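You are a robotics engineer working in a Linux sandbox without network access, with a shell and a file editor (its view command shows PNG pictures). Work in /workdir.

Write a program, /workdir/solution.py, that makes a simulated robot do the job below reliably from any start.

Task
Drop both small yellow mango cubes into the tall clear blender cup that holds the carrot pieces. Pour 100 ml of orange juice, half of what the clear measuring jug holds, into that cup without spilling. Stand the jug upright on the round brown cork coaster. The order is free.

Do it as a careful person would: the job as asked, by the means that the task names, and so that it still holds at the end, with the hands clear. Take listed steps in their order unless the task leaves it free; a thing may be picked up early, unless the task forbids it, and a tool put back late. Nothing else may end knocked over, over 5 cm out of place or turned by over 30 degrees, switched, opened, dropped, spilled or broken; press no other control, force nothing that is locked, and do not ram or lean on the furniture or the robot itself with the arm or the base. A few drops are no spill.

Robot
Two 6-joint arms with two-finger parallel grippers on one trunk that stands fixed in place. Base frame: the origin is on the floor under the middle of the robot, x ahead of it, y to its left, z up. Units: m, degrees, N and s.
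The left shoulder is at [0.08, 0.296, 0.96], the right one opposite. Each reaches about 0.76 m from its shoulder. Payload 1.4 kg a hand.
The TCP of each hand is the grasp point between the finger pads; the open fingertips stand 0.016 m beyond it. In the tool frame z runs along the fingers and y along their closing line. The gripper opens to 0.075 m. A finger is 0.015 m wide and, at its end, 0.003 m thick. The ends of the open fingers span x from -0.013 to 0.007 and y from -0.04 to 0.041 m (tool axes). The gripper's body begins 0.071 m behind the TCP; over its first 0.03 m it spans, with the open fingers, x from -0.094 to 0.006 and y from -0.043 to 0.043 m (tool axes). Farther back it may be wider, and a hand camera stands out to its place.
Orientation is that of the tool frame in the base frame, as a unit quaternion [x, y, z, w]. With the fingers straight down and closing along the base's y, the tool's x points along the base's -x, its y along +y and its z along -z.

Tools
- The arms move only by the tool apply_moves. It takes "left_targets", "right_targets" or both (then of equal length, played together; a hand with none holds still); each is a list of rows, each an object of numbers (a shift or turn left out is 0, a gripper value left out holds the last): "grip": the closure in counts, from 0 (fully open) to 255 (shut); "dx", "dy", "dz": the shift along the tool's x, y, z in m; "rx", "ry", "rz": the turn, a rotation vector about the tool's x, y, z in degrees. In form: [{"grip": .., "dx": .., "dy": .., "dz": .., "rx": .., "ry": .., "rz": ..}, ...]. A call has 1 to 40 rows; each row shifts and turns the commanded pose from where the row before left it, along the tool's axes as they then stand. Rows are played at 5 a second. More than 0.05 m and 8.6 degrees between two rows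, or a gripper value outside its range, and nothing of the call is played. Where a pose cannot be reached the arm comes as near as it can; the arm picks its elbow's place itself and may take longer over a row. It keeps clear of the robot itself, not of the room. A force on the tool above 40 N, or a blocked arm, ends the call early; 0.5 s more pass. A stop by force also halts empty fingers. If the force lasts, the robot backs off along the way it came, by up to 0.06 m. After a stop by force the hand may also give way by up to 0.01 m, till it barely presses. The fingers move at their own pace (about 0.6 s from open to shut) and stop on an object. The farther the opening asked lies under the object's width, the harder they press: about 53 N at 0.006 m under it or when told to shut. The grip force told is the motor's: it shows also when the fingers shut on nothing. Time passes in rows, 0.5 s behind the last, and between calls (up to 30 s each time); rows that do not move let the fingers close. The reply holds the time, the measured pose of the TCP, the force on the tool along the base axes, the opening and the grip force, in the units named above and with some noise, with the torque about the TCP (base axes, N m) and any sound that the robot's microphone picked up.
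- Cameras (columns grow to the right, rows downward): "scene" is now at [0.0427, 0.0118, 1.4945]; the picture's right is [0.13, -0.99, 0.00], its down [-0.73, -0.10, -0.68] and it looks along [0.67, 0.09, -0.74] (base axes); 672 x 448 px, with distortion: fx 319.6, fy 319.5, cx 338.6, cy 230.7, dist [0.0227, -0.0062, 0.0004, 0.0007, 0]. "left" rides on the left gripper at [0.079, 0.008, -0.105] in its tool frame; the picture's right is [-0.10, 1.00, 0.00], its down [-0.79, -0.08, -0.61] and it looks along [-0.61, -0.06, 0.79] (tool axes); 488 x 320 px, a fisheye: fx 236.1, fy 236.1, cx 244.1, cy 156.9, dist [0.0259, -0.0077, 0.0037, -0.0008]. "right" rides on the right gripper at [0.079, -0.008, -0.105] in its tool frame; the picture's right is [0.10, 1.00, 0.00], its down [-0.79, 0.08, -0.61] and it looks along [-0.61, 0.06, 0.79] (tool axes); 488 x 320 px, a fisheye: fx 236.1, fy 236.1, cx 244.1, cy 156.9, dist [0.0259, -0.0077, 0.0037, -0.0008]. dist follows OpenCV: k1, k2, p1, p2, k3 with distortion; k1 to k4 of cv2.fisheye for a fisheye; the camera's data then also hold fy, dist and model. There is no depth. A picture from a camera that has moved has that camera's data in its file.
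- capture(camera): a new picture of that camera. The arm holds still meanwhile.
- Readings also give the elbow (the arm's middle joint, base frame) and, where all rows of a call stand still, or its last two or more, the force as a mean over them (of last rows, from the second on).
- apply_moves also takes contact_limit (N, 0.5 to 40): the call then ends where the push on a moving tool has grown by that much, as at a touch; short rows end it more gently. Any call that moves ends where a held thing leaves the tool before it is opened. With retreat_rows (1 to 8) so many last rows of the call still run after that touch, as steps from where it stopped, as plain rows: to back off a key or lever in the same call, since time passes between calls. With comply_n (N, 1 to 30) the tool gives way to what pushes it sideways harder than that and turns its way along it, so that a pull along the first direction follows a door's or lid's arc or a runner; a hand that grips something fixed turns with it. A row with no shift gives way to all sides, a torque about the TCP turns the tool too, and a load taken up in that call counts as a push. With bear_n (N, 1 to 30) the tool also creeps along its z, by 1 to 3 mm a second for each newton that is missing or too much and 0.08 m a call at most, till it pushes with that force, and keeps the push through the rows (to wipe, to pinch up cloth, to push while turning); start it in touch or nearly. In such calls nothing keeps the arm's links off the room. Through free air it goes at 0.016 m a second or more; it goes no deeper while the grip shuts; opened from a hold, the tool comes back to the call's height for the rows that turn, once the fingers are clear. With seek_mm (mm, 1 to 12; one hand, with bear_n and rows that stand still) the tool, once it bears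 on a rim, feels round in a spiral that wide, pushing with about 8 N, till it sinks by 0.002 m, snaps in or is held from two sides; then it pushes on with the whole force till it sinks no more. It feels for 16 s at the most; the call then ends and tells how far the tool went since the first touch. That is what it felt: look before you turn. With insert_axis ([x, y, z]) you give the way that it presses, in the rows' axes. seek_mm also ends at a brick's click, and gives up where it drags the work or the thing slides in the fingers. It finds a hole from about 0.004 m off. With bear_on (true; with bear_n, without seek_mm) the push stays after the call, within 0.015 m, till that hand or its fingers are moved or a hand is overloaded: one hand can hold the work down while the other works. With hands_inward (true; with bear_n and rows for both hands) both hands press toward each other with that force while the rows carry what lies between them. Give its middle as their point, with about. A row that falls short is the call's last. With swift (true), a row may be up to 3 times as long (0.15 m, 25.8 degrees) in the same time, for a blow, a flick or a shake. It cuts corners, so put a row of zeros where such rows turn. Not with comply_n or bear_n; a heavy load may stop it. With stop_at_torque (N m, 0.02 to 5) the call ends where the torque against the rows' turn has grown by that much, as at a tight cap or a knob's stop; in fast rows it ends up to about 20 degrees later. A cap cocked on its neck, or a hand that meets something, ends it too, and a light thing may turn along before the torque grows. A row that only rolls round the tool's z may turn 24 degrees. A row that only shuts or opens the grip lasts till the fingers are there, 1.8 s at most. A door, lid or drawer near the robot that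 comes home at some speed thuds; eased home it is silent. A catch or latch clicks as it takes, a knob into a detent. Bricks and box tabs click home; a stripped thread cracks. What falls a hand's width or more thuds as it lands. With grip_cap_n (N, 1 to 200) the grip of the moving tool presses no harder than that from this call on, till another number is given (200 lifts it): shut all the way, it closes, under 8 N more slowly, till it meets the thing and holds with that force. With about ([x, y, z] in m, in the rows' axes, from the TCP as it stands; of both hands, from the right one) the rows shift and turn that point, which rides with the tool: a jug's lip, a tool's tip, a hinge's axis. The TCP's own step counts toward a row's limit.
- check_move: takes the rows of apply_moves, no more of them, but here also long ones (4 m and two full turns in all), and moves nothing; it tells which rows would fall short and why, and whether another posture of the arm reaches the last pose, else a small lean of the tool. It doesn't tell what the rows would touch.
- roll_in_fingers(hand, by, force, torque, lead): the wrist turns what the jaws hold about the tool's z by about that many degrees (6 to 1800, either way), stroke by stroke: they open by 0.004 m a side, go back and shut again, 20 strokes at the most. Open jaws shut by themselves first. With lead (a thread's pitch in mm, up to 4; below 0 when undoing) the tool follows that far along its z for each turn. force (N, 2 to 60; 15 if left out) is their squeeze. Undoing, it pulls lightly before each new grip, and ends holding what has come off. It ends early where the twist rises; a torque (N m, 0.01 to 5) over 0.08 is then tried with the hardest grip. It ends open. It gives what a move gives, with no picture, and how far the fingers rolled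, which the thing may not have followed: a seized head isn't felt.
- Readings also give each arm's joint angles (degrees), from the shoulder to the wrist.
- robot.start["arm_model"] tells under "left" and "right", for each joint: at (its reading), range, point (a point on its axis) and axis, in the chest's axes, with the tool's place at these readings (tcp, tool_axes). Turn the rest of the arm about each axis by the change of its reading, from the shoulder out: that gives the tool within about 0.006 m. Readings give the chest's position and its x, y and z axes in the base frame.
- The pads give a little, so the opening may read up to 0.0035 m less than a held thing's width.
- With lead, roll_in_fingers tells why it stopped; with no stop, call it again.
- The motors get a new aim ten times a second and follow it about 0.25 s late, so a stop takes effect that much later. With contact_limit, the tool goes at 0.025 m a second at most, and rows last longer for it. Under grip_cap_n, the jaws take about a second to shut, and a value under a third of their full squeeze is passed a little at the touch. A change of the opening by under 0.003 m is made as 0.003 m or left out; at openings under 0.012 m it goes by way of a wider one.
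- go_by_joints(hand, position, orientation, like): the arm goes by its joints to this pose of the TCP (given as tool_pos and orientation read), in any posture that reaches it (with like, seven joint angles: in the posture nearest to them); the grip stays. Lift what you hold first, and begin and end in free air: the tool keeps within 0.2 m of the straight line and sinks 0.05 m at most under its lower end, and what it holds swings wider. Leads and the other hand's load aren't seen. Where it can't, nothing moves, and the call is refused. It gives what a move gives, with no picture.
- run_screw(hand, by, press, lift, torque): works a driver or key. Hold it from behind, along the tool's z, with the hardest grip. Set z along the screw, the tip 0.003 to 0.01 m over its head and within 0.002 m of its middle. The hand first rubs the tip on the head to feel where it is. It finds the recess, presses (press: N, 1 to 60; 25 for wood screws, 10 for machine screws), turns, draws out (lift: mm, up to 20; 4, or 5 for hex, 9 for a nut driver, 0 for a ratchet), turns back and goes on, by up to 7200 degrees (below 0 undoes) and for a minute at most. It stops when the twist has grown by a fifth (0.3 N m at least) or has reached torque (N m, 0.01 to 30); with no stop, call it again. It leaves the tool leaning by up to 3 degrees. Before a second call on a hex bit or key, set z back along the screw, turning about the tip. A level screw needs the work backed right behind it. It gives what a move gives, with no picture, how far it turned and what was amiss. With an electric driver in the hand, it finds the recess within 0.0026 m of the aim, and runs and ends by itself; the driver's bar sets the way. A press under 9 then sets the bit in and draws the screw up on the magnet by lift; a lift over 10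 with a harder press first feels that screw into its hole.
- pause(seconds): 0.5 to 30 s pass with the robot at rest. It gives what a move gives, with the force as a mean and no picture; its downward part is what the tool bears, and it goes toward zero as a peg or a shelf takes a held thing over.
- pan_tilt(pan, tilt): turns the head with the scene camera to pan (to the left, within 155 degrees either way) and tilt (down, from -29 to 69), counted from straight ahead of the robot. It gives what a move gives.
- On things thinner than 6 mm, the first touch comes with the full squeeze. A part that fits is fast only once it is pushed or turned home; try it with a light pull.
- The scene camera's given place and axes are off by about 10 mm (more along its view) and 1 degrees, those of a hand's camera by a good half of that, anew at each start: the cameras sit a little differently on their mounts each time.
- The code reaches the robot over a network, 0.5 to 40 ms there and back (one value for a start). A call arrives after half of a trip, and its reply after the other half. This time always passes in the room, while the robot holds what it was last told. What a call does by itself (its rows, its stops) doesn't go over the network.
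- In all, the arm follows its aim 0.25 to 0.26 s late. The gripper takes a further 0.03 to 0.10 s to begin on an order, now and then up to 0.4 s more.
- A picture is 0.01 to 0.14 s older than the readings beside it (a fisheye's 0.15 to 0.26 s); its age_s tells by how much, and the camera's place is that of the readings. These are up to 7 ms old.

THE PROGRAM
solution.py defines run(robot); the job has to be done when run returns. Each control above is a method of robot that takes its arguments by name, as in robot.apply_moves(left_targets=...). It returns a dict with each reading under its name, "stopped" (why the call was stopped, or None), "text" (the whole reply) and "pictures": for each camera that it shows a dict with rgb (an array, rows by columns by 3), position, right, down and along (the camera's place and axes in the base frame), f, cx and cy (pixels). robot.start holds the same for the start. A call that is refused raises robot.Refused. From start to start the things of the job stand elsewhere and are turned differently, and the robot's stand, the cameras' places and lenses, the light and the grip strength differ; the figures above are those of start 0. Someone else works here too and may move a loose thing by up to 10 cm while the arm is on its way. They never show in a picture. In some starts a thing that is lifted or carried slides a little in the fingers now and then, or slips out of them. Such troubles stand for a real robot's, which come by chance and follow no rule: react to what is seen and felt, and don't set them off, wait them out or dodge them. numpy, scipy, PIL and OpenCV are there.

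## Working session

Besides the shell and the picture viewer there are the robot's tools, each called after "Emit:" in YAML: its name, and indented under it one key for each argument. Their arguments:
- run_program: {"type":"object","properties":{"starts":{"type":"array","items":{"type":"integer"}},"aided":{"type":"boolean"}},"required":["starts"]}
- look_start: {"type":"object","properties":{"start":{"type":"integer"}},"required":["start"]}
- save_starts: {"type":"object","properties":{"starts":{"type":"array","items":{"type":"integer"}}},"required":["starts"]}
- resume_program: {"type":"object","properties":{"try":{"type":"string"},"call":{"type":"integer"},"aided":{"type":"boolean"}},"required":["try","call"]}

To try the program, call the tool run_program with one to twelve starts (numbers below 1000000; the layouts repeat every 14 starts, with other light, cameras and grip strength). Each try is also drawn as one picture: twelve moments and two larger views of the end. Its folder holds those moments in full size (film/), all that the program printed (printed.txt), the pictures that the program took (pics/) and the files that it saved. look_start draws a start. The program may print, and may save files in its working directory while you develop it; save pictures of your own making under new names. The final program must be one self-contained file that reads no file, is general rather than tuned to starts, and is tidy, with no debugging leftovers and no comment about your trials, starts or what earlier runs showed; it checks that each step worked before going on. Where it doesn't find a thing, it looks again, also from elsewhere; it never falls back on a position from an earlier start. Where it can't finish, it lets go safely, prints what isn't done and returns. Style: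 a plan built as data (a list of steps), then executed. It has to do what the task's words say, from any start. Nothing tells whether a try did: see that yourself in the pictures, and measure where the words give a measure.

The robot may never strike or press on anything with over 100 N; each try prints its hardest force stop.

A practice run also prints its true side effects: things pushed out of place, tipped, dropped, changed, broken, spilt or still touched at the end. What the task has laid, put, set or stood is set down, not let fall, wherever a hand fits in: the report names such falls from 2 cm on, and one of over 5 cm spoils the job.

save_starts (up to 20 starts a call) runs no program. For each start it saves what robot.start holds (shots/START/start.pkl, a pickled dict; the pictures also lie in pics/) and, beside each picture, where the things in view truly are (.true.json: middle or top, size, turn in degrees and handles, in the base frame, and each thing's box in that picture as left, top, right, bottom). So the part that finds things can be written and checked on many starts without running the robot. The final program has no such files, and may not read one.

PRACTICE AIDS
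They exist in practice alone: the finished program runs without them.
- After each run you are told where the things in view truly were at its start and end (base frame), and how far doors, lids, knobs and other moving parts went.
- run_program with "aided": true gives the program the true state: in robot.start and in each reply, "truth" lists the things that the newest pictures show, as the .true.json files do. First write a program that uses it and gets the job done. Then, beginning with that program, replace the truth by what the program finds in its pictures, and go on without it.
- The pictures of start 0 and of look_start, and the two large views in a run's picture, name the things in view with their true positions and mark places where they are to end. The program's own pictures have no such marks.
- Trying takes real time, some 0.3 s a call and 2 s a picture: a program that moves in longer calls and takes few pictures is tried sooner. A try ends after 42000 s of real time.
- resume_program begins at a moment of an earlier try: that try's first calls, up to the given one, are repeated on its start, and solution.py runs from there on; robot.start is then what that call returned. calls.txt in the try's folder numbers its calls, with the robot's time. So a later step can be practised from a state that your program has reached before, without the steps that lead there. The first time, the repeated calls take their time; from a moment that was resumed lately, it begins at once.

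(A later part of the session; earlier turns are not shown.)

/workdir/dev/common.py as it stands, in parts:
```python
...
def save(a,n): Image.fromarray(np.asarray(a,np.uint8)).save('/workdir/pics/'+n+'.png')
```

```bash
cd /workdir/dev; sed -n 296,372p parts/50_job.py; cat parts/60_plan.py
```

```text
        arm = next(arm for arm in self.arms if arm.cube is not None)
        above = self.over_cup(arm, .055)
        if above is None:
            self.put_cube_back(arm)
            raise Trouble(f"the blender cup is out of the {arm.side} arm's reach")
        beside = shifted(above, [-.06, .09 * np.sign(arm.cube[1, 3] - self.cup[1]), 0])     # over bare counter
        if arm.room(beside) > ROOM and arm.clearance(beside) > CLEAR:
            arm.travel(beside)
        arm.travel(above)
        if not self.cup_is_unmoved([arm.look(), self.overview()]):
            raise Trouble('the blender cup has moved')
        arm.settle(pose(above[:3, :3], at(self.cup, TABLE + CUP_H + .027)), .004)
        if not arm.pinches():
            raise Trouble('the mango cube slipped out on the way')
        arm.grip(PINCH)
        arm.cube = None
        self.dropped += 1
        arm.follow([above], .015)

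    def put_cube_back(self, arm):
        arm.travel(arm.stand_off(arm.cube, .01, .045))
        arm.follow([shifted(arm.cube, .004 * UP)], .01)
        arm.grip(PINCH)
        arm.follow([arm.stand_off(arm.cube, .01, .05)], .015)
        arm.cube = None

    def cubes_are_in(self):
        if self.dropped < 2 or any(arm.cube is not None for arm in self.arms):
            return False
        views = itertools.chain([self.survey()], self.viewpoints() if self.slipped else [])
        return not any(map(self.loose_cubes, views))

    # ------------------------------------------------------------ choosing how to move the jug

    def ease(self, arm, grasp, jugs):
        """How easily an arm can take or leave the jug at these poses: 1 is well, under 0 not at all."""
        tools = np.array(jugs) @ grasp
        high = tools.copy()
        high[..., 2, 3] += .045
        room = np.minimum(arm.room(tools), arm.room(high))
        bent = np.degrees(np.abs(arm.kin.solve(tools)[0][..., 4]))
        clear = self.clearance(*arm.balls(tools), with_jug=False)
        return np.minimum.reduce([(room - ROOM) / 15, (clear - .012) / .03, (70 - bent) / 25, np.ones(room.shape)])

    def free_stands(self, places, z):
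        """The jug's poses at these places that keep its handle off the cup."""
        jugs = np.array([standing(p, yaw, z) for p in places for yaw in range(0, 360, 10)])
        balls = JUG_BALLS[:, :3] @ np.swapaxes(jugs[:, :3, :3], 1, 2) + jugs[:, None, :3, 3]
        off_cup = norm(balls[..., :2] - self.cup, axis=-1) - JUG_BALLS[:, 3] - CUP_R
        return jugs[(off_cup[:, 2] > .03) & (off_cup[:, 4] > .012) & (self.clutter[cell(balls[:, 2])] > .01)]

    def spare_stands(self):
        inland = CELL * ndimage.distance_transform_edt(np.pad(self.counter, 1))[1:-1, 1:-1]
        free = (inland > .08) & (self.clutter > .075) & (norm(GRID[..., :2] - self.cup, axis=-1) > .135)
        free &= (GRID[..., 0] < .65) & (np.abs(GRID[..., 1]) < .42)
        if self.coaster is not None:
            free &= norm(GRID[..., :2] - self.coaster, axis=-1) > .115
        return self.free_stands(GRID[::14, ::14][free[::14, ::14]], TABLE)

    def watch_pose(self, arm, grasp, way, least):
        """Where the other hand best sees the juice from the side during the pour: a merit and the tool pose."""
        helper = self.other(arm)
        jugs = np.array([tipped_jug(self.cup, way, tilt) for tilt in TILTS])
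        deep = put(jugs[-2], [-.04, 0, .01])
        side, far, off = np.array(list(itertools.product(range(-90, 91, 10), (.24, .3, .36), (-30, -15, 0, 15, 30)))).T
        eyes = at(deep, TABLE + CUP_H - .005) - far[:, None] * toward(side)
        turns = [aim(heading, 24) for heading in side + off]
        tools = np.array([pose(R, eye - R @ helper.mount[:3, 3]) for R, eye in zip(turns, eyes)])
        beside = np.abs(toward(side + 90)[:, :2] @ (self.cup - deep[:2]))
        merit = np.minimum(beside, .12) / .06 - 1 - 2 * (far - .24) - np.abs(off) / 150
        merit[(helper.room(tools) < ROOM + 4) | (self.clearance(*helper.balls(tools), with_jug=False) < .03)] = -1
        theirs, their_radii = arm.balls(jugs @ grasp, inv(grasp))
        for i in np.argsort(-merit):
            if merit[i] > least and balls_apart(theirs, their_radii, *helper.balls(tools[i])).min() > .04:
                return merit[i], tools[i]
        return -1, None

# ---------------------------------------------------------------- the plan

Step = namedtuple('Step', 'words act done tries')
PLAN = [
    Step('find where the cameras and hands truly are', Job.calibrate, Job.calibrated, 2),
    Step('drop both mango cubes into the blender cup', Job.drop_cube, Job.cubes_are_in, 10),
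    Step(f'pour {POUR_ML} ml of juice into the blender cup', Job.pour, Job.juice_is_poured, 10),
    Step('stand the jug on the coaster', Job.put_jug_away, Job.jug_is_on_coaster, 10),
    Step('draw the hands clear', Job.park, Job.parked, 2),
]


def run(robot):
    job = Job(robot)
    mishaps = Trouble, robot.Refused, ValueError, IndexError, cv2.error

    def works(step):
        """Try a step till it is done, its tries are used up, or two whole searches have found nothing."""
        vain_searches = 0
        for _ in range(step.tries):
            try:
                step.act(job)
            except mishaps as mishap:
                print(f'Trying to {step.words}: {mishap}.')
                vain_searches += isinstance(mishap, Missing)
                with suppress(*mishaps):
                    job.regroup()
            with suppress(*mishaps):
                if step.done(job):
                    return True
            if vain_searches > 1:
                break
        return False

    for step in PLAN:
        can_begin = job.calibrated() or step is PLAN[0]
        if not (can_begin and works(step)):
            print(f'Not done: {step.words}.')
            with suppress(*mishaps):
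                job.let_go()
    print(f'Cubes dropped: {job.dropped}. Juice poured, as seen in the jug: {job.poured:.0f} ml.')
```

```bash
cd /workdir/dev; cat parts/40_arm.py; cat parts/10_head.py
```

```text
# ---------------------------------------------------------------- the arms

HAND = np.array([[-.002, .02, .002, .012], [-.002, -.02, .002, .012], [-.017, .028, -.03, .024],
                 [-.017, -.028, -.03, .024], [-.02, .03, -.068, .03], [-.02, -.03, -.068, .03],
                 [-.068, .03, -.07, .03], [-.068, -.03, -.07, .03], [-.044, 0, -.115, .045],
                 [-.044, 0, -.166, .05], [-.1, 0, -.166, .04], [.035, 0, -.125, .015],
                 [.087, 0, -.115, .026]])       # balls (x, y, z, r) round fingers, wrist and, last, the camera
PINCH = .046                        # the opening with which the fingers come down round a mango cube
EDGES = [np.linspace(a, b, 8) for y in (PINCH / 2, CUBE / 2) for a, b in (
    ([.003, y, .016], [.0065, y + .028, -.062]), ([0, y, .012], [-.083, y, -.071]),
    ([-.094, 0, -.071], [-.094, .043, -.071]), ([-.094, .043, -.071], [.0065, y + .028, -.062]))]
SLIM_HAND = np.r_[[[x, side * y, z, 0] for x, y, z in np.concatenate(EDGES) for side in (1, -1)],
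                  HAND[8:] + [0, 0, 0, .008]]   # the same, with the very edges of the fingers and the gripper's body
TIP = np.array([.006, 0, .016])     # the lowest point of the fingers when they point down and ahead
JUG_BALLS = np.array([[0, 0, .055, .055], [0, 0, .105, .064], [.088, 0, .05, .02], [.088, 0, .11, .02],
                      [-.058, 0, .135, .014]])
GIVE = np.radians([0, 2.2, 3.8, 17, 17, 15])    # how far each joint yields to the full jug, per metre of lever
ROOM, CLEAR = 4, .025                           # degrees kept from joint limits, metres kept from things


class Arm:
    """One arm: takes poses in the map's frame and allows for how far it truly lies from its readings."""

    def __init__(self, job, side):
        self.job, self.side, self.kin = job, side, Kinematics(job.reading, side)
        self.sign = 1 if side == 'left' else -1
        self.command = self.goal = self.read()
        self.mount = self.told_mount = inv(self.command) @ View(job.reading['pictures'][side]).told
        self.bias = np.zeros(12)        # six joint offsets, then a shift and a turn of the tool
        self.doubt = np.diag(np.repeat([.035, .008, .012], [6, 3, 3]) ** 2)
        self.cube = None                # the tool pose at which it took the cube that it holds
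        self.jug = None                 # the jug's pose in the tool frame while this hand has it
        self.load = 0.                  # the weight that it bears, in full jugs
        self.trim = np.zeros(6)         # what steering has added to the joints' aims
        self.home = pose(aim(-10 * self.sign, 56), [.24, .47 * self.sign, 1.11])

    def sense(self, name):
        return np.array(self.job.reading[f'{self.side}_{name}'])

    def read(self):
        return pose(Rotation.from_quat(self.sense('orientation')).as_matrix(), self.sense('tool_pos'))

    def _effect(self, T):
        return np.c_[self.kin.jacobian(T), np.eye(6)]

    def where(self):
        T = self.read()
        return nudged(T, self._effect(T) @ self.bias)

    def as_read(self, T):
        return nudged(T, -self._effect(nudged(T, -self._effect(T) @ self.bias)) @ self.bias)

    def is_home(self):
        return norm(gap(self.where(), self.home)[:3]) < .04

    def snap(self):
        view = View(self.job.robot.capture(camera=self.side)['pictures'][self.side])
        view.read = view.told @ inv(self.told_mount)
        return view

    def place(self, view):
        """Give a picture of this hand its true pose, as far as the map shows it."""
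        view.told = view.read @ self.mount
        view.T = nudged(view.read, self._effect(view.read) @ self.bias) @ self.mount
        return self.job.map.locate(view)

    def learn(self, view):
        """Update the bias from a located picture (a Kalman step)."""
        H = self._effect(view.read)
        P = self.doubt + np.diag(np.repeat([.007, .001, .002], [6, 3, 3]) ** 2)
        gain = P @ H.T @ inv(H @ P @ H.T + np.diag(np.repeat([.0003, .001], 3) ** 2))
        self.bias = self.bias + gain @ (gap(view.T @ inv(self.mount), view.read) - H @ self.bias)
        self.doubt = P - gain @ H @ P

    def look(self):
        view = self.snap()
        if self.place(view):
            self.learn(view)
        return view

    def _send(self, rows, aims, **options):
        """Play rows that lead through these aims, and keep track of the command if they end early."""
        reply = self.job.reading = self.job.robot.apply_moves(**{f'{self.side}_targets': rows}, **options)
        short = re.search(r'row (\d+):.*?short by ([\d.]+) m and ([\d.]+)', reply['text'])
        self.command, now = aims[-1], self.read()
        if reply['stopped']:
            self.command = now
        elif short:
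            T = aims[int(short[1]) - 1]
            self.command = pose((now if float(short[3]) else T)[:3, :3], (now if float(short[2]) else T)[:3, 3])
        else:
            return
        self.goal, self.trim = self.where(), np.zeros(6)
        raise Trouble(reply['stopped'] or f'the {self.side} arm fell short')

    def _aim_for(self, T):
        """The command that brings the tool to T, against the sag under its load."""
        T = self.as_read(T)
        q = self.kin.solve(T)[0] + self.trim
        if self.load:
            lever = T[:3, :3] @ put(self.jug, .045 * UP)
            q = q + self.load * GIVE * (self.kin.jacobian(T).T @ np.r_[UP, np.cross(lever, UP)])
        q[2] = max(q[2], np.radians(9) - self.kin.crook)
        return self.kin.tool(np.clip(q, self.kin.low + .01, self.kin.high - .01))

    def follow(self, poses, step=.03, turn=7., rest=0):
        """Go through these poses in straight lines, easing in and out, by at most step and turn a row."""
        path = np.concatenate([line(A, B) for A, B in zip([self.goal] + list(poses), poses)])
        aims = [self.command] + [self._aim_for(T) for T in path]
        hops = np.array([gap(B, A) for A, B in zip(aims, aims[1:])])
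        run = np.r_[0, np.cumsum(np.maximum(norm(hops[:, :3], axis=1) / step,
                                            np.degrees(norm(hops[:, 3:], axis=1)) / turn) + 1e-9)]
        count = int(run[-1]) + 3
        pace = np.minimum(np.minimum(np.arange(count), np.arange(count)[::-1]) + 1, 3)
        places = np.interp(np.cumsum(pace) / pace.sum() * run[-1], run, np.arange(len(run))) * (1 - 1e-9)
        aims = [nudged(aims[int(k)], hops[int(k)] * (k % 1)) for k in np.r_[places, [places[-1]] * rest]]
        steps = [gap(inv(A) @ B, np.eye(4)) for A, B in zip([self.command] + aims, aims)]
        rows = [dict(zip(('dx', 'dy', 'dz', 'rx', 'ry', 'rz'), np.r_[d[:3], np.degrees(d[3:])].tolist()))
                for d in steps]
        for i in range(0, len(rows), 40):
            self._send(rows[i:i + 40], aims[i:i + 40])
        self.goal = path[-1]

    def steer(self, gain):
        """Add to the joints' aims a share of what they lag behind the goal."""
        most = .024 + .04 * self.load
        lag = self.kin.solve(self.as_read(self.goal))[0] - self.kin.solve(self.read())[0]
        self.trim = np.clip(self.trim + gain * lag, -most, most)

    def settle(self, T, within=.0018):
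        """Go to T, and push on against the joints' friction and sag until the tool is there."""
        self.follow([T], .01, 3)
        for _ in range(3):
            off = gap(self.as_read(T), self.read())
            if norm(off[:3]) < within and norm(off[3:]) < 7 * within:
                break
            self.steer(.9)
            self.follow([T], .01, 3)

    def grip(self, opening, force=200, via=()):
        """Bring the fingers to an opening, by way of others if given; returns the opening that they reach."""
        if via or not opening or abs(self.sense('opening') - opening) > .004:
            rows = [{'grip': round(255 * (1 - width / .075))} for width in (*via, opening)] + [{'dz': 0.}]
            with suppress(Trouble):
                self._send(rows, [self.command] * len(rows), grip_cap_n=force)
        if opening and self.sense('opening') < opening - .006:
            raise Trouble(f'the {self.side} fingers did not open')
        return float(self.sense('opening'))

    def pinch(self):
        """Close on something soft in short strokes. A stroke overruns its aim, so each aims where the last ended."""
        opening, force = .0278, 0
        while opening > .0125 and force < 2.5:
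            reached, force = self.grip(opening, 2, [opening + .005]), self.sense('finger_force')
            opening = min(opening - .0003, reached + .0003 * (1 + force))

    def pinches(self):
        """Whether something soft is between the fingers; they close up first if they feel nothing."""
        return (self.sense('opening') if self.sense('finger_force') > .4 else self.grip(0, 2)) > .008

    def shut(self):
        """Close the empty fingers, so that they hide less of the camera's view."""
        if self.sense('opening') > .003:
            self.grip(0, 10)

    def balls(self, T, jug=None, hand=HAND):
        """Balls round the hand, what it holds and the forearm, at tool poses: their middles and radii."""
        own = hand if jug is None else np.r_[hand, np.c_[put(jug, JUG_BALLS[:, :3]), JUG_BALLS[:, 3]]]
        middles = own[:, :3] @ np.swapaxes(T[..., :3, :3], -1, -2) + T[..., None, :3, 3]
        return np.concatenate([middles, self.kin.forearm(self.kin.solve(T)[0])], -2), np.r_[own[:, 3], [.05] * 4]

    def room(self, T):
        """The degrees left to the nearest joint limit at tool poses."""
        T = np.array(T)
        T[..., :3, 3] -= self.bias[6:9]
        T[..., :3, :3] = rot(-self.bias[9:]) @ T[..., :3, :3]
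        return self.kin.solve(T, self.bias[:6])[1]

    def stand_off(self, T, away, high):
        """A pose so far behind and above T, with the fingers raised as far as the arm's reach demands."""
        ahead = bearing(T[:3, 2])
        poses = np.array([pose(spin(toward(ahead - 90), up) @ T[:3, :3], T[:3, 3] + high * UP - away * toward(ahead))
                          for up in range(30)])
        return poses[np.minimum(self.room(poses), ROOM + 1).argmax()]

    def clearance(self, T, jug=None):
        other = self.job.other(self)
        balls = self.balls(T, jug)
        return np.minimum(self.job.clearance(*balls), balls_apart(*balls, *other.balls(other.where(), other.jug)))

    def route(self, goal):
        """The poses of a short clear way to the goal (A* over a lattice); a held jug stays upright."""
        nodes = [self.goal, goal]
        for T, back, rise in itertools.product(nodes[:2], (0, .05, .12), (0, .04, .1)):
            nodes.append(shifted(T, rise * UP - back * toward(bearing(T[:3, 2]))))
        for swing, far, z in itertools.product(range(-75, 76, 15), (.28, .38, .48, .56), (1.02, 1.07, 1.125, 1.18)):
            turns = [aim(swing, 20), aim(swing, 45)] if self.jug is None else \
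                [spin(UP, swing + off - bearing(goal[:3, 2])) @ goal[:3, :3] for off in (-30, 0, 30)]
            nodes += [pose(R, at(self.kin.base + far * toward(swing), z)) for R in turns]
        nodes = np.array(nodes)
        room, clear = self.room(nodes), self.clearance(nodes, self.jug)

        def allowed(poses):
            """Near the two ends, as little leeway will do as they have themselves."""
            away = norm(poses[:, None, :3, 3] - nodes[:2, :3, 3], axis=-1)
            need = np.minimum(CLEAR, (clear[:2] - .004 + .2 * away).min(1))
            return (self.room(poses) > min(ROOM, *room[:2] - 1)) & (self.clearance(poses, self.jug) > need)

        def length(a, b):
            d = gap(nodes[a], nodes[b])
            return norm(d[:3]) + .1 * norm(d[3:]) + .03

        usable, done, queue = np.flatnonzero(allowed(nodes)), set(), [(0, 0, [0])]
        while queue:
            _, spent, way = heapq.heappop(queue)
            if way[-1] in done or len(way) > 1 and not allowed(line(nodes[way[-2]], nodes[way[-1]])).all():
                continue
            if way[-1] == 1:
                return nodes[way[1:]]
            done.add(way[-1])
            for i in set(usable) - done:
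                cost = spent + length(way[-1], i)
                heapq.heappush(queue, (cost + (i != 1) * length(i, 1), cost, way + [i]))
        raise Trouble(f'the {self.side} arm has no clear way')

    def travel(self, goal):
        self.trim = np.zeros(6)
        self.follow(self.route(goal), *((.03, 7) if self.jug is None else (.018, 5)))

    def carry(self, jug):
        self.travel(jug @ inv(self.jug))


def balls_apart(middles, radii, others, their_radii):
    """The least gap between each set of balls and one other set."""
    return (norm(middles[..., None, :] - others, axis=-1) - radii[:, None] - their_radii).min((-1, -2))


"""Drop the mango cubes into the blender cup, pour in 100 ml of juice, stand the jug on the coaster.

The head camera's picture of the speckled counter serves as a map. Each hand picture is matched to
it, which tells where that hand truly is. All places below are in the frame of that map.
"""
import heapq
import itertools
import re
from collections import namedtuple
from contextlib import suppress

import cv2
import numpy as np
from numpy.linalg import inv, norm
from scipy import ndimage
from scipy.optimize import brentq, least_squares
from scipy.spatial.transform import Rotation

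UP = np.array([0., 0., 1.])
TABLE = .9
BOARD = TABLE + .021
COASTER_R, COASTER_H = .05, .006
CUP_R, CUP_H = .044, .19
JUG_H, JUG_FLOOR = .145, .0037
LIP = np.array([-.068, 0, JUG_H])       # the jug's frame: origin under its middle, x toward the handle
CUBE = .022
POUR_ML = 100


class Trouble(Exception):
    """A step did not work out."""


class Missing(Trouble):
    """A thing shows from no viewpoint."""


class Unclear(Trouble):
    """The jug is felt in the fingers, but the picture doesn't show how it sits there."""


# ---------------------------------------------------------------- geometry

def rot(v):
    return cv2.Rodrigues(np.asarray(v, float))[0]


def spin(axis, degrees):
    return rot(np.asarray(axis, float) * np.radians(degrees))


def toward(degrees):
    a = np.radians(degrees)
    return np.stack([np.cos(a), np.sin(a), 0 * a], -1)


def bearing(v):
    return np.degrees(np.arctan2(v[1], v[0]))


def wrap(degrees):
    return (degrees + 180) % 360 - 180


def at(p, z):
    return np.array([p[0], p[1], z])


def pose(R, p):
    T = np.eye(4)
    T[:3, :3], T[:3, 3] = R, p
    return T


def aim(heading, pitch):
    """Tool axes with the fingers toward a heading, pitched below level, closing horizontally."""
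    return spin(UP, heading) @ spin([0, 1, 0], pitch + 90)


def put(T, X):
    return np.asarray(X) @ T[:3, :3].T + T[:3, 3]


def shifted(T, d):
    return pose(T[:3, :3], T[:3, 3] + d)


def nudged(T, v):
    return pose(rot(v[3:]) @ T[:3, :3], T[:3, 3] + v[:3])


def gap(A, B):
    """The nudge that takes pose B to pose A."""
    return np.r_[A[:3, 3] - B[:3, 3], Rotation.from_matrix(A[:3, :3] @ B[:3, :3].T).as_rotvec()]


def line(A, B, step=.015, turn=5.):
    """Evenly spaced poses after A, up to B."""
    d = gap(B, A)
    n = int(max(norm(d[:3]) / step, np.degrees(norm(d[3:])) / turn)) + 1
    part = np.arange(1, n + 1)[:, None] / n * d
    out = np.tile(A, (n, 1, 1))
    out[:, :3, :3] = Rotation.from_rotvec(part[:, 3:]).as_matrix() @ A[:3, :3]
    out[:, :3, 3] += part[:, :3]
    return out


def ring(r, z, n=48):
    return r * toward(np.arange(n) * 360 / n) + z * UP


def jug_r(z):
    """The jug's inner radius at a height over its foot."""
    return .0474 + .074 * z


class Kinematics:
    """One arm in closed form. Angles: swing, shoulder, elbow, wrist pitch, wrist yaw, roll."""

    def __init__(self, start, side):
        model, chest = start['arm_model'][side], np.array(start['chest position'])
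        point, axis, now = np.array(model['point']) + chest, np.array(model['axis']), np.radians(model['at'])
        centre = point[5] + axis[5] * (axis[5] @ (point[6] - point[5]))
        self.base = at(point[0], point[1, 2])
        self.out = norm(point[1] - self.base)
        self.links = norm([point[3] - point[1], point[4] - point[3], centre - point[4]], axis=1)
        self.crook = np.arccos((point[4, 2] - point[3, 2]) / self.links[1]) - now[1] - now[3]
        self.wrist = np.array(model['tool_axes']) @ (centre - model['tcp'] - chest)
        limits = np.radians(model['range'])
        limits[0] = np.sort(limits[0] * axis[0, 2])
        limits[5] -= np.pi / 2
        self.low, self.high = limits[[0, 1, 3, 4, 5, 6]].T

    def solve(self, T, offset=np.zeros(6)):
        """Joint angles for tool poses, and the degrees left to the nearest limit if they read less by an offset."""
        R, (upper, fore, link) = T[..., :3, :3], self.links
        W = T[..., :3, 3] + R @ self.wrist - self.base
        swing = np.arctan2(W[..., 1], W[..., 0])
        c, s = np.cos(swing)[..., None], np.sin(swing)[..., None]
        ahead, left = c * R[..., 0, :] + s * R[..., 1, :], c * R[..., 1, :] - s * R[..., 0, :]
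        lean = np.arctan2(-R[..., 2, 2], ahead[..., 2]) + np.pi / 2
        r = np.hypot(W[..., 0], W[..., 1]) - self.out - link * np.sin(lean)
        z = W[..., 2] - link * np.cos(lean)
        bend = np.arccos(np.clip((r * r + z * z - upper ** 2 - fore ** 2) / (2 * upper * fore), -1, 1))
        shoulder = np.arctan2(r, z) - np.arctan2(fore * np.sin(bend), upper + fore * np.cos(bend))
        elbow = bend - self.crook
        q = np.stack([swing, shoulder, elbow, lean - shoulder - elbow, np.arcsin(np.clip(left[..., 2], -1, 1)),
                      np.arctan2(left[..., 0], left[..., 1])], -1)
        room = np.degrees(np.minimum(q - offset - self.low, self.high - q + offset).min(-1))
        return q, np.minimum(room, np.degrees(bend - max(offset[2], 0)) - 12)

    def tool(self, q):
        Z, lean = rot(UP * q[0]), np.array([q[1], q[1] + q[2] + self.crook, q[1] + q[2] + q[3]])
        W = self.base + Z @ [self.out + self.links @ np.sin(lean), 0, self.links @ np.cos(lean)]
        R = Z @ rot([0, lean[2], 0]) @ rot([-q[4], 0, 0]) @ rot(UP * q[5])
        return pose(R, W - R @ self.wrist)

    def forearm(self, q):
        """Points from the elbow to the wrist."""
        a, b = q[..., 1, None], q[..., 1, None] + q[..., 2, None] + self.crook
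        run = np.linspace(0, self.links[1], 4)
        r = self.out + self.links[0] * np.sin(a) + run * np.sin(b)
        z = self.links[0] * np.cos(a) + run * np.cos(b)
        return self.base + np.stack([r * np.cos(q[..., 0, None]), r * np.sin(q[..., 0, None]), z], -1)

    def jacobian(self, T):
        q = self.solve(T)[0]
        here = self.tool(q)
        return np.array([gap(self.tool(q + d), here) for d in 1e-4 * np.eye(6)]).T / 1e-4
```

```bash
cd /workdir; ls runs/072_start82 runs/073_start82 runs/073_start82/pics; cat runs/072_start82/printed.txt; sed -n 140,175p runs/072_start82/calls.txt | cut -c1-220; cat dev/peek.py
```

```text
runs/072_start82:
calls.txt
film
film.png
pics
printed.txt
solution.py

runs/073_start82:
calls.txt
film
film.png
pics
printed.txt
solution.py

runs/073_start82/pics:
200_scene.json
200_scene.png
201_left.json
201_left.png
202_right.json
202_right.png
[10 s] stale cube by [-37. -43.]
Trying to drop both mango cubes into the blender cup: the mango cube is not where it seemed to be.
[105 s] stale cup by [-33.  26.]
Trying to drop both mango cubes into the blender cup: the blender cup has moved.
[151 s] stale jug by [-36. -57.]
Trying to pour 100 ml of juice into the blender cup: the jug is no longer where it was.
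Trying to pour 100 ml of juice into the blender cup: stopped in row 9 (right hand): the held thing left the tool; the commanded pose is now the measured one.
Trying to pour 100 ml of juice into the blender cup: the jug is not to be seen.
Trying to pour 100 ml of juice into the blender cup: the jug is not to be seen.
Not done: pour 100 ml of juice into the blender cup.
Trying to stand the jug on the coaster: the jug is not to be seen.
Trying to stand the jug on the coaster: the jug is not to be seen.
Not done: stand the jug on the coaster.
Cubes dropped: 2. Juice poured, as seen in the jug: 0 ml.
Traceback (most recent call last):
  File "solution.py", line 1654, in run
    raise SystemError('test only')
SystemError: test only
140 219.1 s apply_moves
141 221.0 s apply_moves
142 222.1 s apply_moves
143 224.1 s apply_moves
144 227.3 s apply_moves
145 227.3 s capture
146 228.3 s capture
147 231.3 s apply_moves
148 234.5 s apply_moves
149 234.5 s capture
150 237.8 s apply_moves
151 237.8 s capture
152 243.3 s apply_moves
153 244.4 s apply_moves
154 250.5 s apply_moves
155 251.8 s apply_moves
156 253.1 s apply_moves
157 253.1 s capture
158 254.0 s capture
159 254.1 s capture
160 255.8 s apply_moves
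161 257.3 s apply_moves
162 257.3 s capture
163 259.0 s apply_moves
164 261.3 s apply_moves
165 264.3 s apply_moves
166 270.3 s apply_moves
167 270.3 s capture
168 271.0 s capture
169 271.5 s capture
170 275.2 s apply_moves
171 275.2 s capture
172 278.3 s apply_moves
173 278.6 s capture
174 282.3 s apply_moves
175 282.3 s capture
def run(robot):
    s = robot.start
    print({k: s.get(k) for k in ('stopped', 'right_opening', 'right_finger_force', 'right_tool_pos', 'left_opening', 'left_tool_pos')})
    for c in 'scene', 'left', 'right':
        robot.capture(camera=c)
    raise SystemError('test only')
```

```bash
cd /workdir; ls runs/072_start82/pics | grep png | tr '\n' ' '; python3 -c "
from PIL import Image
a=[Image.open('runs/073_start82/pics/'+n) for n in ('200_scene.png','201_left.png','202_right.png')]
im=Image.new('RGB',(672+488,640)); im.paste(a[0],(0,0)); im.paste(a[1],(672,0)); im.paste(a[2],(672,320)); im.save('pics/z.png')"; cat runs/073_start82/printed.txt
```

```text
000_left.png 000_right.png 000_scene.png 001_left.png 003_left.png 005_left.png 006_right.png 009_right.png 011_right.png 014_scene.png 015_scene.png 019_right.png 021_scene.png 024_right.png 029_right.png 048_right.png 049_scene.png 057_scene.png 060_right.png 066_right.png 089_right.png 090_scene.png 092_scene.png 096_right.png 097_scene.png 105_scene.png 106_scene.png 107_scene.png 111_left.png 113_left.png 119_left.png 120_scene.png 121_right.png 124_scene.png 125_scene.png 128_left.png 131_left.png 135_left.png 136_scene.png 137_right.png 142_left.png 150_left.png 152_left.png 158_left.png 161_left.png 170_scene.png 171_scene.png 174_left.png 176_left.png 183_right.png 184_scene.png 185_left.png 188_right.png 194_scene.png 195_scene.png 196_left.png 198_left.png 200_right.png 202_right.png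 206_scene.png 209_scene.png 211_scene.png 212_scene.png 213_left.png 215_left.png 217_right.png 219_right.png 223_scene.png 226_scene.png 228_scene.png 229_scene.png 230_left.png 232_left.png 234_right.png 236_right.png 239_scene.png 242_scene.png 244_scene.png 245_scene.png 246_left.png 248_left.png 250_right.png 252_right.png 255_scene.png 258_scene.png 260_scene.png 261_scene.png 262_left.png 264_left.png 266_right.png 268_right.png 271_scene.png 274_scene.png 276_scene.png 277_scene.png 278_left.png 280_left.png 282_right.png 284_right.png 287_scene.png 290_scene.png {'stopped': 'stopped in row 9 (right hand): the held thing left the tool; the commanded pose is now the measured one', 'right_opening': 0.0, 'right_finger_force': 45.3, 'right_tool_pos': [0.376, 0.2312, 1.115], 'left_opening': 0.0, 'left_tool_pos': [0.2393, 0.4812, 1.1104]}
Traceback (most recent call last):
  File "solution.py", line 6, in run
    raise SystemError('test only')
SystemError: test only
```

View /workdir/pics/z.png

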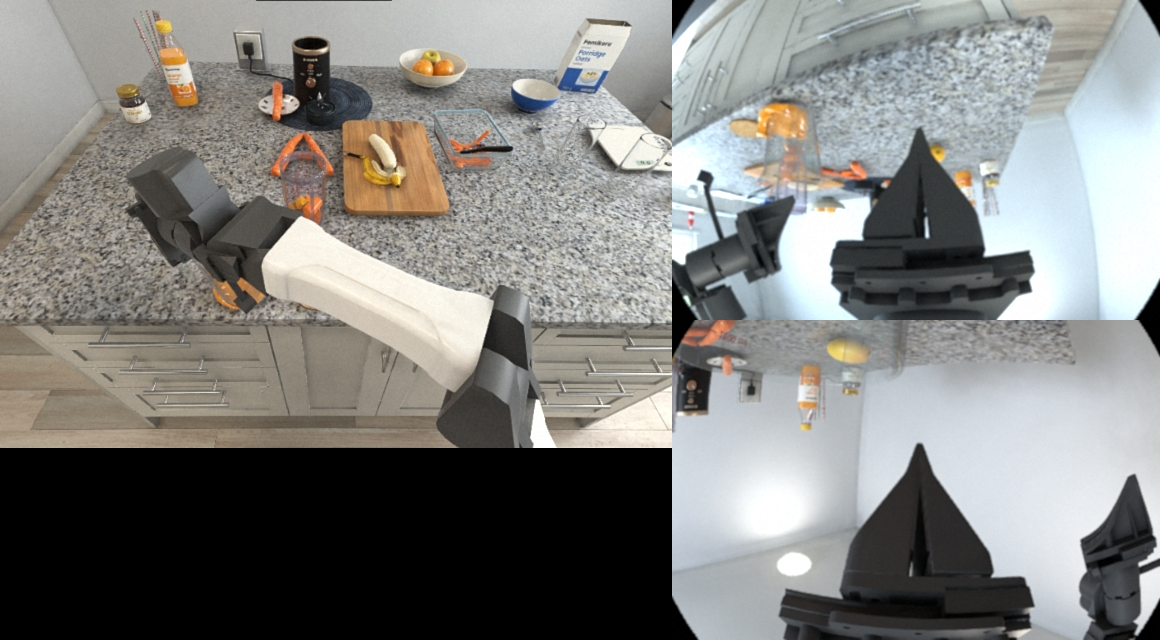

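```bash
cd /workdir; python3 -c "
from PIL import Image
d='runs/072_start82/pics/'
a=[Image.open(d+n) for n in ('171_scene.png','184_scene.png','194_scene.png','183_right.png','185_left.png','188_right.png')]
im=Image.new('RGB',(672*3,448+320))
for i in range(3): im.paste(a[i],(672*i,0)); im.paste(a[3+i],(672*i,448))
im.save('pics/z.png')"
```

```text
(no output)
```

View /workdir/pics/z.png

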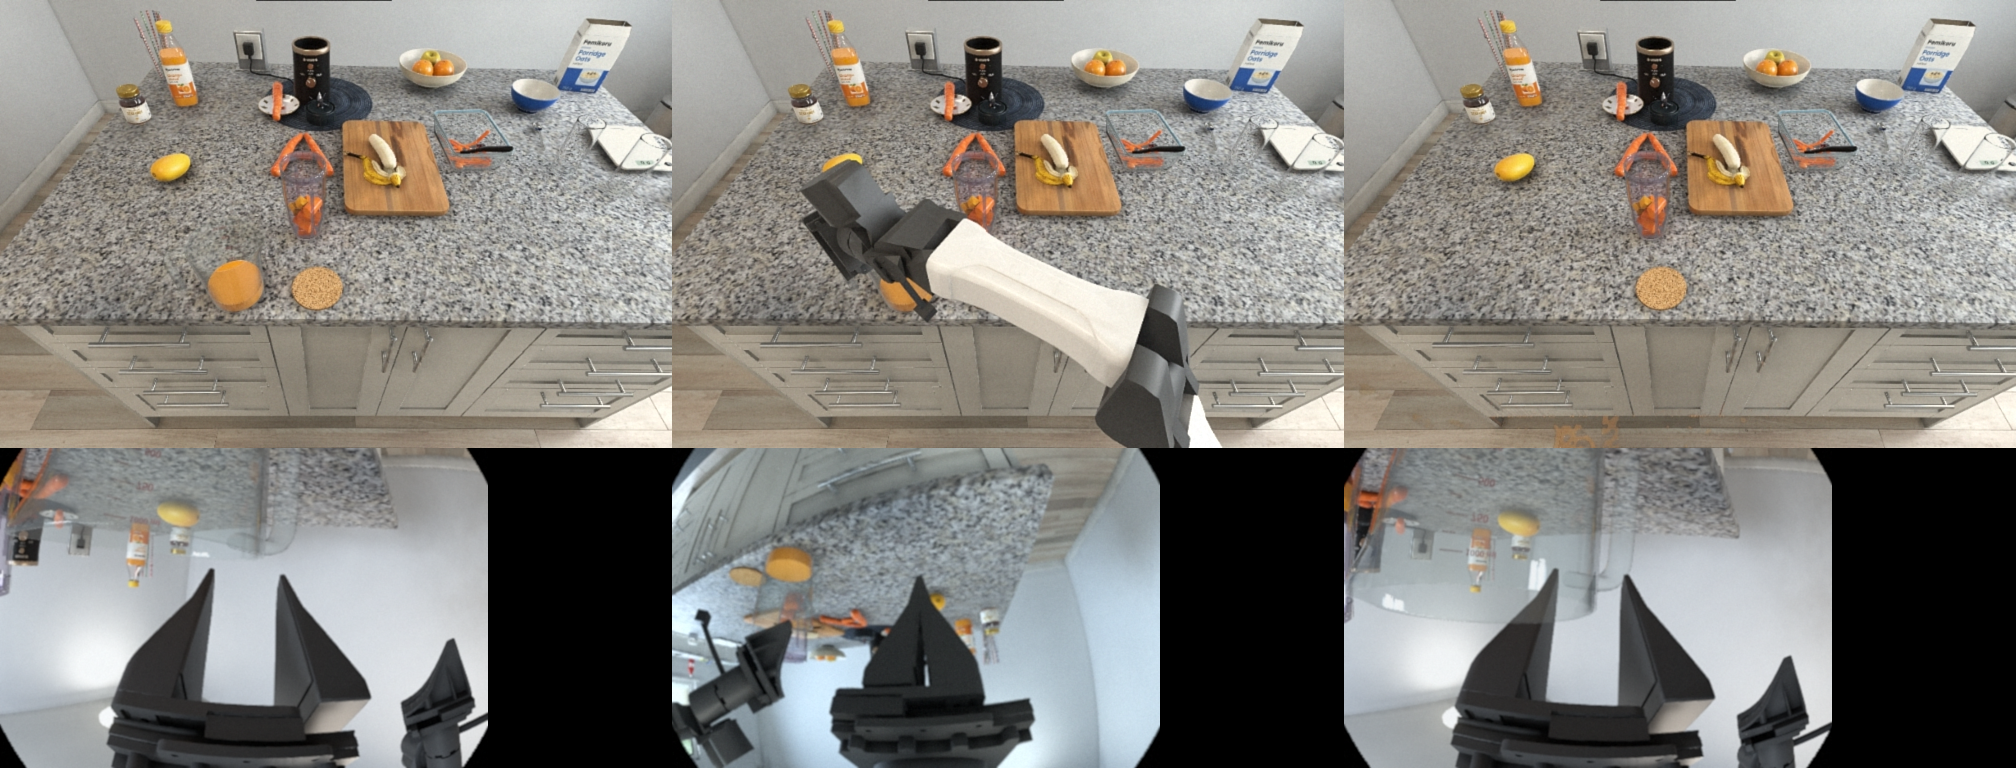

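```bash
cd /workdir; for d in runs/0[5-7]*; do if [ -s $d/printed.txt ]; then grep -H "^Trying" $d/printed.txt | sed 's/printed.txt:Trying to//; s/runs\///' | cut -c1-190; fi; done | grep -v "^072" | tail -70; ls shots | tr '\n' ' '; cat dev/lab.py | head -60
```

```text
054_start68/ pour 100 ml of juice into the blender cup: stopped in row 9 (left hand): the held thing left the tool; the commanded pose is now the measured one.
054_start68/ pour 100 ml of juice into the blender cup: stopped in row 6 (left hand): the held thing left the tool; the commanded pose is now the measured one.
054_start68/ pour 100 ml of juice into the blender cup: stopped in row 5 (left hand): the held thing left the tool; the commanded pose is now the measured one.
054_start68/ pour 100 ml of juice into the blender cup: stopped in row 7 (left hand): the held thing left the tool; the commanded pose is now the measured one.
054_start69/ pour 100 ml of juice into the blender cup: stopped in row 7 (left hand): the held thing left the tool; the commanded pose is now the measured one.
059_start74/ pour 100 ml of juice into the blender cup: the jug has slid down to the fingertips.
071_start84/ pour 100 ml of juice into the blender cup: stopped in row 8 (left hand): the held thing left the tool; the commanded pose is now the measured one.
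071_start84/ pour 100 ml of juice into the blender cup: stopped in row 7 (right hand): the held thing left the tool; the commanded pose is now the measured one.
071_start84/ pour 100 ml of juice into the blender cup: the jug has slid down to the fingertips.
0 1 10 1000 1001 1002 1003 1004 1005 1006 1007 1008 1009 1010 1011 1012 1013 1014 1015 1016 1017 1018 1019 1020 1021 1022 1023 1024 1025 1026 1027 1028 1029 1030 1031 1032 1033 1034 1035 1036 1037 1038 1039 1040 1041 1042 1043 1044 1045 1046 1047 1048 1049 1050 1051 1052 1053 1054 1055 1068 1082 1096 11 1110 12 13 14 15 16 17 18 19 2 3 4 40 43 5 6 62 7 8 9 import glob,pickle,json,time,sys
for f in sorted(glob.glob('/workdir/dev/parts/*.py')): exec(compile(open(f).read(),f,'exec'))
from common import tile,save,start,truth,thing
from vis import zoom
np.set_printoptions(precision=1,suppress=True,linewidth=170)
U6=np.array([1e3]*3+[57.3]*3)
def views(run):
    out=[]
    for d in pickle.load(open(glob.glob(f'/workdir/runs/{run}/views.pkl')[-1],'rb')):
        v=View(d['raw']);v.__dict__.update(d);out.append(v)
    return out
def show(v,k=1):
    im=np.clip(v.rgb,0,255).astype(np.uint8);im=np.ascontiguousarray(im[::-1,::-1] if v.fisheye else cv2.resize(im,(480,320),interpolation=cv2.INTER_AREA))
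    if k!=1: im=cv2.resize(im,None,fx=k,fy=k,interpolation=cv2.INTER_AREA)
    cv2.putText(im,f'{v.call} {v.tag}',(3,12),0,.4,(0,255,0));return im
def calls(run): return pickle.load(open(glob.glob(f'/workdir/runs/{run}/calls.pkl')[-1],'rb'))
BOX=np.array(list(itertools.product((-1,1),repeat=3)))
def edges(B): return np.concatenate([np.linspace(B[i],B[j],8) for i in range(8) for j in range(i) if bin(i^j).count('1')==1])
def commands(run,s,side):
    st=start(s);k=Kinematics(st,side);T=pose(Rotation.from_quat(st[side+'_orientation']).as_matrix(),st[side+'_tool_pos']);out=[]
    for c in calls(run):
        rows=c['kw'].get(side+'_targets')
        if rows:
            Q=[]
            for r in rows:
                d=np.array([r.get(n,0) for n in ('dx','dy','dz','rx','ry','rz')]);T=T@pose(rot(np.radians(d[3:])),d[:3]);Q.append(k.solve(T)[0])
            M=pose(Rotation.from_quat(c[side+'_orientation']).as_matrix(),c[side+'_tool_pos'])
            out.append((c,np.degrees(Q),np.degrees(k.solve(M)[0]),T,M))
    return out
```

Emit:
save_starts:
  starts: [82]

```text
shots/82: start.pkl, pics/000_scene.true.json, pics/000_right.true.json, pics/000_left.true.json
```

```bash
cd /workdir; ls -la dev dev/old; ls *.md dev/*.md dev/*.txt 2>/dev/null; for d in $(ls -d runs/0*); do r=$(basename $d); g=$(grep -ohE "grip\((0|\.0+), *[0-9]+\)|grip_cap_n *= *[0-9]+|JUG_GRIP *= *[0-9]+" $d/solution.py | sort -u | tr '\n' ' '); echo "${r%%_*} $g"; done | uniq | head -80
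```

```text
dev:
total 4216
drwxr-xr-x 4 agent agent    4096 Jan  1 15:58 .
drwxr-xr-x 8 agent agent    4096 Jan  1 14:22 ..
-rw-r--r-- 1 agent agent     354 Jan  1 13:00 air.py
-rw-r--r-- 1 agent agent     593 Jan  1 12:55 airtest.py
-rw-r--r-- 1 agent agent    5818 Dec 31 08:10 base.py
-rw-r--r-- 1 agent agent     165 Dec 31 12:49 beside.py
-rw-r--r-- 1 agent agent    1845 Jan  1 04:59 carrystats.py
-rw-r--r-- 1 agent agent    1238 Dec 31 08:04 common.py
-rw-r--r-- 1 agent agent 1510035 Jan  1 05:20 cupalarm.png
-rw-r--r-- 1 agent agent    1460 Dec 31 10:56 cupcal.py
-rw-r--r-- 1 agent agent    1740 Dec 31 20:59 cuplev.py
-rw-r--r-- 1 agent agent    1339 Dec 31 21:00 cuplev2.py
-rw-r--r-- 1 agent agent     969 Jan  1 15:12 cuplev3.py
-rw-r--r-- 1 agent agent   17471 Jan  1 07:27 discs.pkl
-rw-r--r-- 1 agent agent  355676 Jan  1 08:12 discs4.pkl
-rw-r--r-- 1 agent agent    1043 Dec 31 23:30 dump.py
-rw-r--r-- 1 agent agent    1478 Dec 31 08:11 e1.py
-rw-r--r-- 1 agent agent    3861 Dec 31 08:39 e2.py
-rw-r--r-- 1 agent agent     412 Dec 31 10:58 e3.py
-rw-r--r-- 1 agent agent     220 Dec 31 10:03 e4.py
-rw-r--r-- 1 agent agent    1692 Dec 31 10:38 e5.py
-rw-r--r-- 1 agent agent     395 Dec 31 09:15 ed.py
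-rw-r--r-- 1 agent agent     641 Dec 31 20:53 ends.py
-rw-r--r-- 1 agent agent     478 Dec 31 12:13 gf.py
-rw-r--r-- 1 agent agent    2275 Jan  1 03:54 gripstats.py
-rw-r--r-- 1 agent agent    1193 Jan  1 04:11 gripstats2.py
-rw-r--r-- 1 agent agent    1252 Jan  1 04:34 gripstatsA.py
-rw-r--r-- 1 agent agent    1513 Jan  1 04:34 gripstatsE.py
-rw-r--r-- 1 agent agent    1496 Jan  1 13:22 gripstatsF.py
-rw-r--r-- 1 agent agent    1218 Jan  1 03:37 griptest.py
-rw-r--r-- 1 agent agent     548 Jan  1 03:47 griptest2.py
-rw-r--r-- 1 agent agent     744 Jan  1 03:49 griptest3.py
-rw-r--r-- 1 agent agent     780 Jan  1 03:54 gs.py
-rw-r--r-- 1 agent agent    5696 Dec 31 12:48 hooks.py
-rw-r--r-- 1 agent agent    2103 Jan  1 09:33 jugtest.py
-rw-r--r-- 1 agent agent    2202 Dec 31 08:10 kin.py
-rw-r--r-- 1 agent agent    1681 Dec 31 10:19 lab.py
-rw-r--r-- 1 agent agent    1629 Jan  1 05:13 lint.py
-rw-r--r-- 1 agent agent    1741 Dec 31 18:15 lips.py
-rw-r--r-- 1 agent agent   64442 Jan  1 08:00 located.pkl
-rw-r--r-- 1 agent agent    1282 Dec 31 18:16 mk5.py
-rw-r--r-- 1 agent agent      12 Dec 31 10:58 nocubes.py
drwxr-xr-x 5 agent agent    4096 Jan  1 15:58 old
-rw-r--r-- 1 agent agent     107 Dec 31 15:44 one.py
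-rw-r--r-- 1 agent agent      15 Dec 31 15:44 onlycubes.py
-rw-r--r-- 1 agent agent     795 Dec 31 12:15 p1.py
-rw-r--r-- 1 agent agent    5564 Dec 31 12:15 p2.py
-rw-r--r-- 1 agent agent    6573 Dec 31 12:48 p3.py
-rw-r--r-- 1 agent agent    1303 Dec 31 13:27 p4.py
-rw-r--r-- 1 agent agent    2042 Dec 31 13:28 p5.py
drwxr-xr-x 2 agent agent    4096 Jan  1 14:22 parts
-rw-r--r-- 1 agent agent     278 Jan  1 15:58 peek.py
-rw-r--r-- 1 agent agent     646 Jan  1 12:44 probe73.py
-rw-r--r-- 1 agent agent     474 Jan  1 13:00 probe73b.py
-rw-r--r-- 1 agent agent    1686 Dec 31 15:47 resume.py
-rw-r--r-- 1 agent agent 1020389 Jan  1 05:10 s49_cube.png
-rw-r--r-- 1 agent agent  849340 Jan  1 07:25 s62.png
-rw-r--r-- 1 agent agent     947 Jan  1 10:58 shallow.py
-rw-r--r-- 1 agent agent    2074 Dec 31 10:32 shape.py
-rwxr-xr-x 1 agent agent     383 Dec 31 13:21 short.sh
-rw-r--r-- 1 agent agent     582 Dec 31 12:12 slide.py
-rw-r--r-- 1 agent agent    1828 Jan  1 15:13 stale.py
-rw-r--r-- 1 agent agent     659 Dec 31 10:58 t.py
-rw-r--r-- 1 agent agent   22765 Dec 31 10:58 t0.py
-rw-r--r-- 1 agent agent    1106 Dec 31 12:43 t1.py
-rw-r--r-- 1 agent agent     642 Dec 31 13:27 t10.py
-rw-r--r-- 1 agent agent    2282 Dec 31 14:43 t11.py
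-rw-r--r-- 1 agent agent     784 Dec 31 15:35 t12.py
-rw-r--r-- 1 agent agent    1113 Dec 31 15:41 t13.py
-rw-r--r-- 1 agent agent     936 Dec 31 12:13 t2.py
-rw-r--r-- 1 agent agent     466 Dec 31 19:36 t20.py
-rw-r--r-- 1 agent agent   46536 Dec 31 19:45 t21.pkl
-rw-r--r-- 1 agent agent    1033 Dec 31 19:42 t21.py
-rw-r--r-- 1 agent agent     493 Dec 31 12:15 t3.py
-rw-r--r-- 1 agent agent    1829 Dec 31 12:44 t4.py
-rw-r--r-- 1 agent agent    1001 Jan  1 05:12 t49.py
-rw-r--r-- 1 agent agent     737 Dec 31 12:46 t5.py
-rw-r--r-- 1 agent agent     406 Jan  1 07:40 t57.py
-rw-r--r-- 1 agent agent    2062 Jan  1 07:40 t57b.py
-rw-r--r-- 1 agent agent     499 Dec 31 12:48 t6.py
-rw-r--r-- 1 agent agent     681 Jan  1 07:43 t60.py
-rw-r--r-- 1 agent agent    1195 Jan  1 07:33 t62.py
-rw-r--r-- 1 agent agent     461 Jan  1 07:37 t62b.py
-rw-r--r-- 1 agent agent     464 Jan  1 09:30 t68.py
-rw-r--r-- 1 agent agent     995 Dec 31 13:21 t7.py
-rw-r--r-- 1 agent agent     863 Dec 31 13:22 t8.py
-rw-r--r-- 1 agent agent    1560 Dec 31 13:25 t9.py
-rw-r--r-- 1 agent agent    1273 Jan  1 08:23 tall.py
-rw-r--r-- 1 agent agent     682 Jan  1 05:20 tcup.py
-rw-r--r-- 1 agent agent    1064 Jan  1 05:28 tcup2.py
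-rw-r--r-- 1 agent agent     389 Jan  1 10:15 tdepth.py
-rw-r--r-- 1 agent agent    2423 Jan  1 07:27 tdisc.py
-rw-r--r-- 1 agent agent    1674 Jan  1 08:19 tdisc10.py
-rw-r--r-- 1 agent agent    2649 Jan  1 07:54 tdisc2.py
-rw-r--r-- 1 agent agent    1047 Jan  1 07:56 tdisc3.py
-rw-r--r-- 1 agent agent    1692 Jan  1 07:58 tdisc4.py
-rw-r--r-- 1 agent agent     881 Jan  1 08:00 tdisc5.py
-rw-r--r-- 1 agent agent     771 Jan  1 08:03 tdisc6.py
-rw-r--r-- 1 agent agent     517 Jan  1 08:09 tdisc7.py
-rw-r--r-- 1 agent agent    1197 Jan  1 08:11 tdisc8.py
-rw-r--r-- 1 agent agent    1304 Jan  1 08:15 tdisc9.py
-rw-r--r-- 1 agent agent    1366 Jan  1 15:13 verify.py
-rw-r--r-- 1 agent agent   10677 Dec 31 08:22 vis.py

dev/old:
total 580
drwxr-xr-x 5 agent agent  4096 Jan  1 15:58 .
drwxr-xr-x 4 agent agent  4096 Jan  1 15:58 ..
drwxr-xr-x 2 agent agent  4096 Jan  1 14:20 parts_011
drwxr-xr-x 2 agent agent  4096 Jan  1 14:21 parts_014
drwxr-xr-x 2 agent agent  4096 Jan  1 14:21 parts_final_a
-rw-r--r-- 1 agent agent 83087 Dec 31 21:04 solution_025_dev.py
-rw-r--r-- 1 agent agent 77207 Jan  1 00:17 solution_final_a.py
-rw-r--r-- 1 agent agent 77896 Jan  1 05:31 solution_final_b.py
-rw-r--r-- 1 agent agent 77993 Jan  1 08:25 solution_final_c.py
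-rw-r--r-- 1 agent agent 78980 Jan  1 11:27 solution_final_d.py
-rw-r--r-- 1 agent agent 79060 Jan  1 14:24 solution_final_e.py
-rw-r--r-- 1 agent agent 79056 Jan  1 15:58 solution_final_f.py
002 
003 
004 
005 grip(0, 10) grip(0, 15) grip(0, 4) 
006 grip(0, 10) grip(0, 15) grip(0, 3) 
007 grip(0, 10) grip(0, 15) grip(0, 3) 
008 grip(0, 10) grip(0, 15) grip(0, 3) 
009 grip(0, 10) grip(0, 3) grip(0, 40) 
010 grip(0, 10) grip(0, 3) grip(0, 40) 
011 grip(0, 10) grip(0, 3) grip(0, 40) 
012 grip(0, 10) grip(0, 4) grip(0, 40) 
013 grip(0, 10) grip(0, 4) grip(0, 40) 
014 grip(0, 10) grip(0, 4) grip(0, 40) 
015 grip_cap_n=200 
016 grip_cap_n=200 
017 grip_cap_n=15 
018 grip_cap_n=200 
019 grip_cap_n=18 
020 grip_cap_n=20 grip_cap_n=200 
021 grip_cap_n=200 
022 grip_cap_n=200 
023 grip_cap_n=200 
024 grip(0, 10) grip(0, 25) 
025 grip(0, 10) grip(0, 25) 
026 
027 
028 
029 grip(0, 10) grip(0, 25) 
030 grip(0, 10) grip(0, 25) 
031 
032 
033 
034 
035 
036 
037 
038 
039 
040 
041 
042 grip(0, 10) grip(0, 25) 
043 grip(0, 10) grip(0, 25) grip(0, 3) 
044 grip(0, 10) grip(0, 25) grip(0, 3) 
045 grip(0, 10) grip(0, 25) grip(0, 3) 
046 grip(0, 10) grip(0, 2) grip(0, 25) 
048 grip(0, 10) grip(0, 2) grip(0, 25) 
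049 grip(0, 10) grip(0, 2) grip(0, 25) 
054 grip(0, 10) grip(0, 2) grip(0, 25) 
055 grip_cap_n=200 
056 grip_cap_n=200 
057 grip(0, 10) grip(0, 2) grip(0, 25) 
058 grip(0, 10) grip(0, 2) grip(0, 25) 
059 grip(0, 10) grip(0, 2) grip(0, 25) 
060 
061 
062 
063 
064 
065 
066 
067 
068 grip_cap_n=2 
069 grip(0, 10) grip(0, 2) grip(0, 25) 
070 grip(0, 10) grip(0, 2) grip(0, 25) 
071 grip(0, 10) grip(0, 2) grip(0, 25) 
072 grip(0, 10) grip(0, 2) grip(0, 25) 
073 
```

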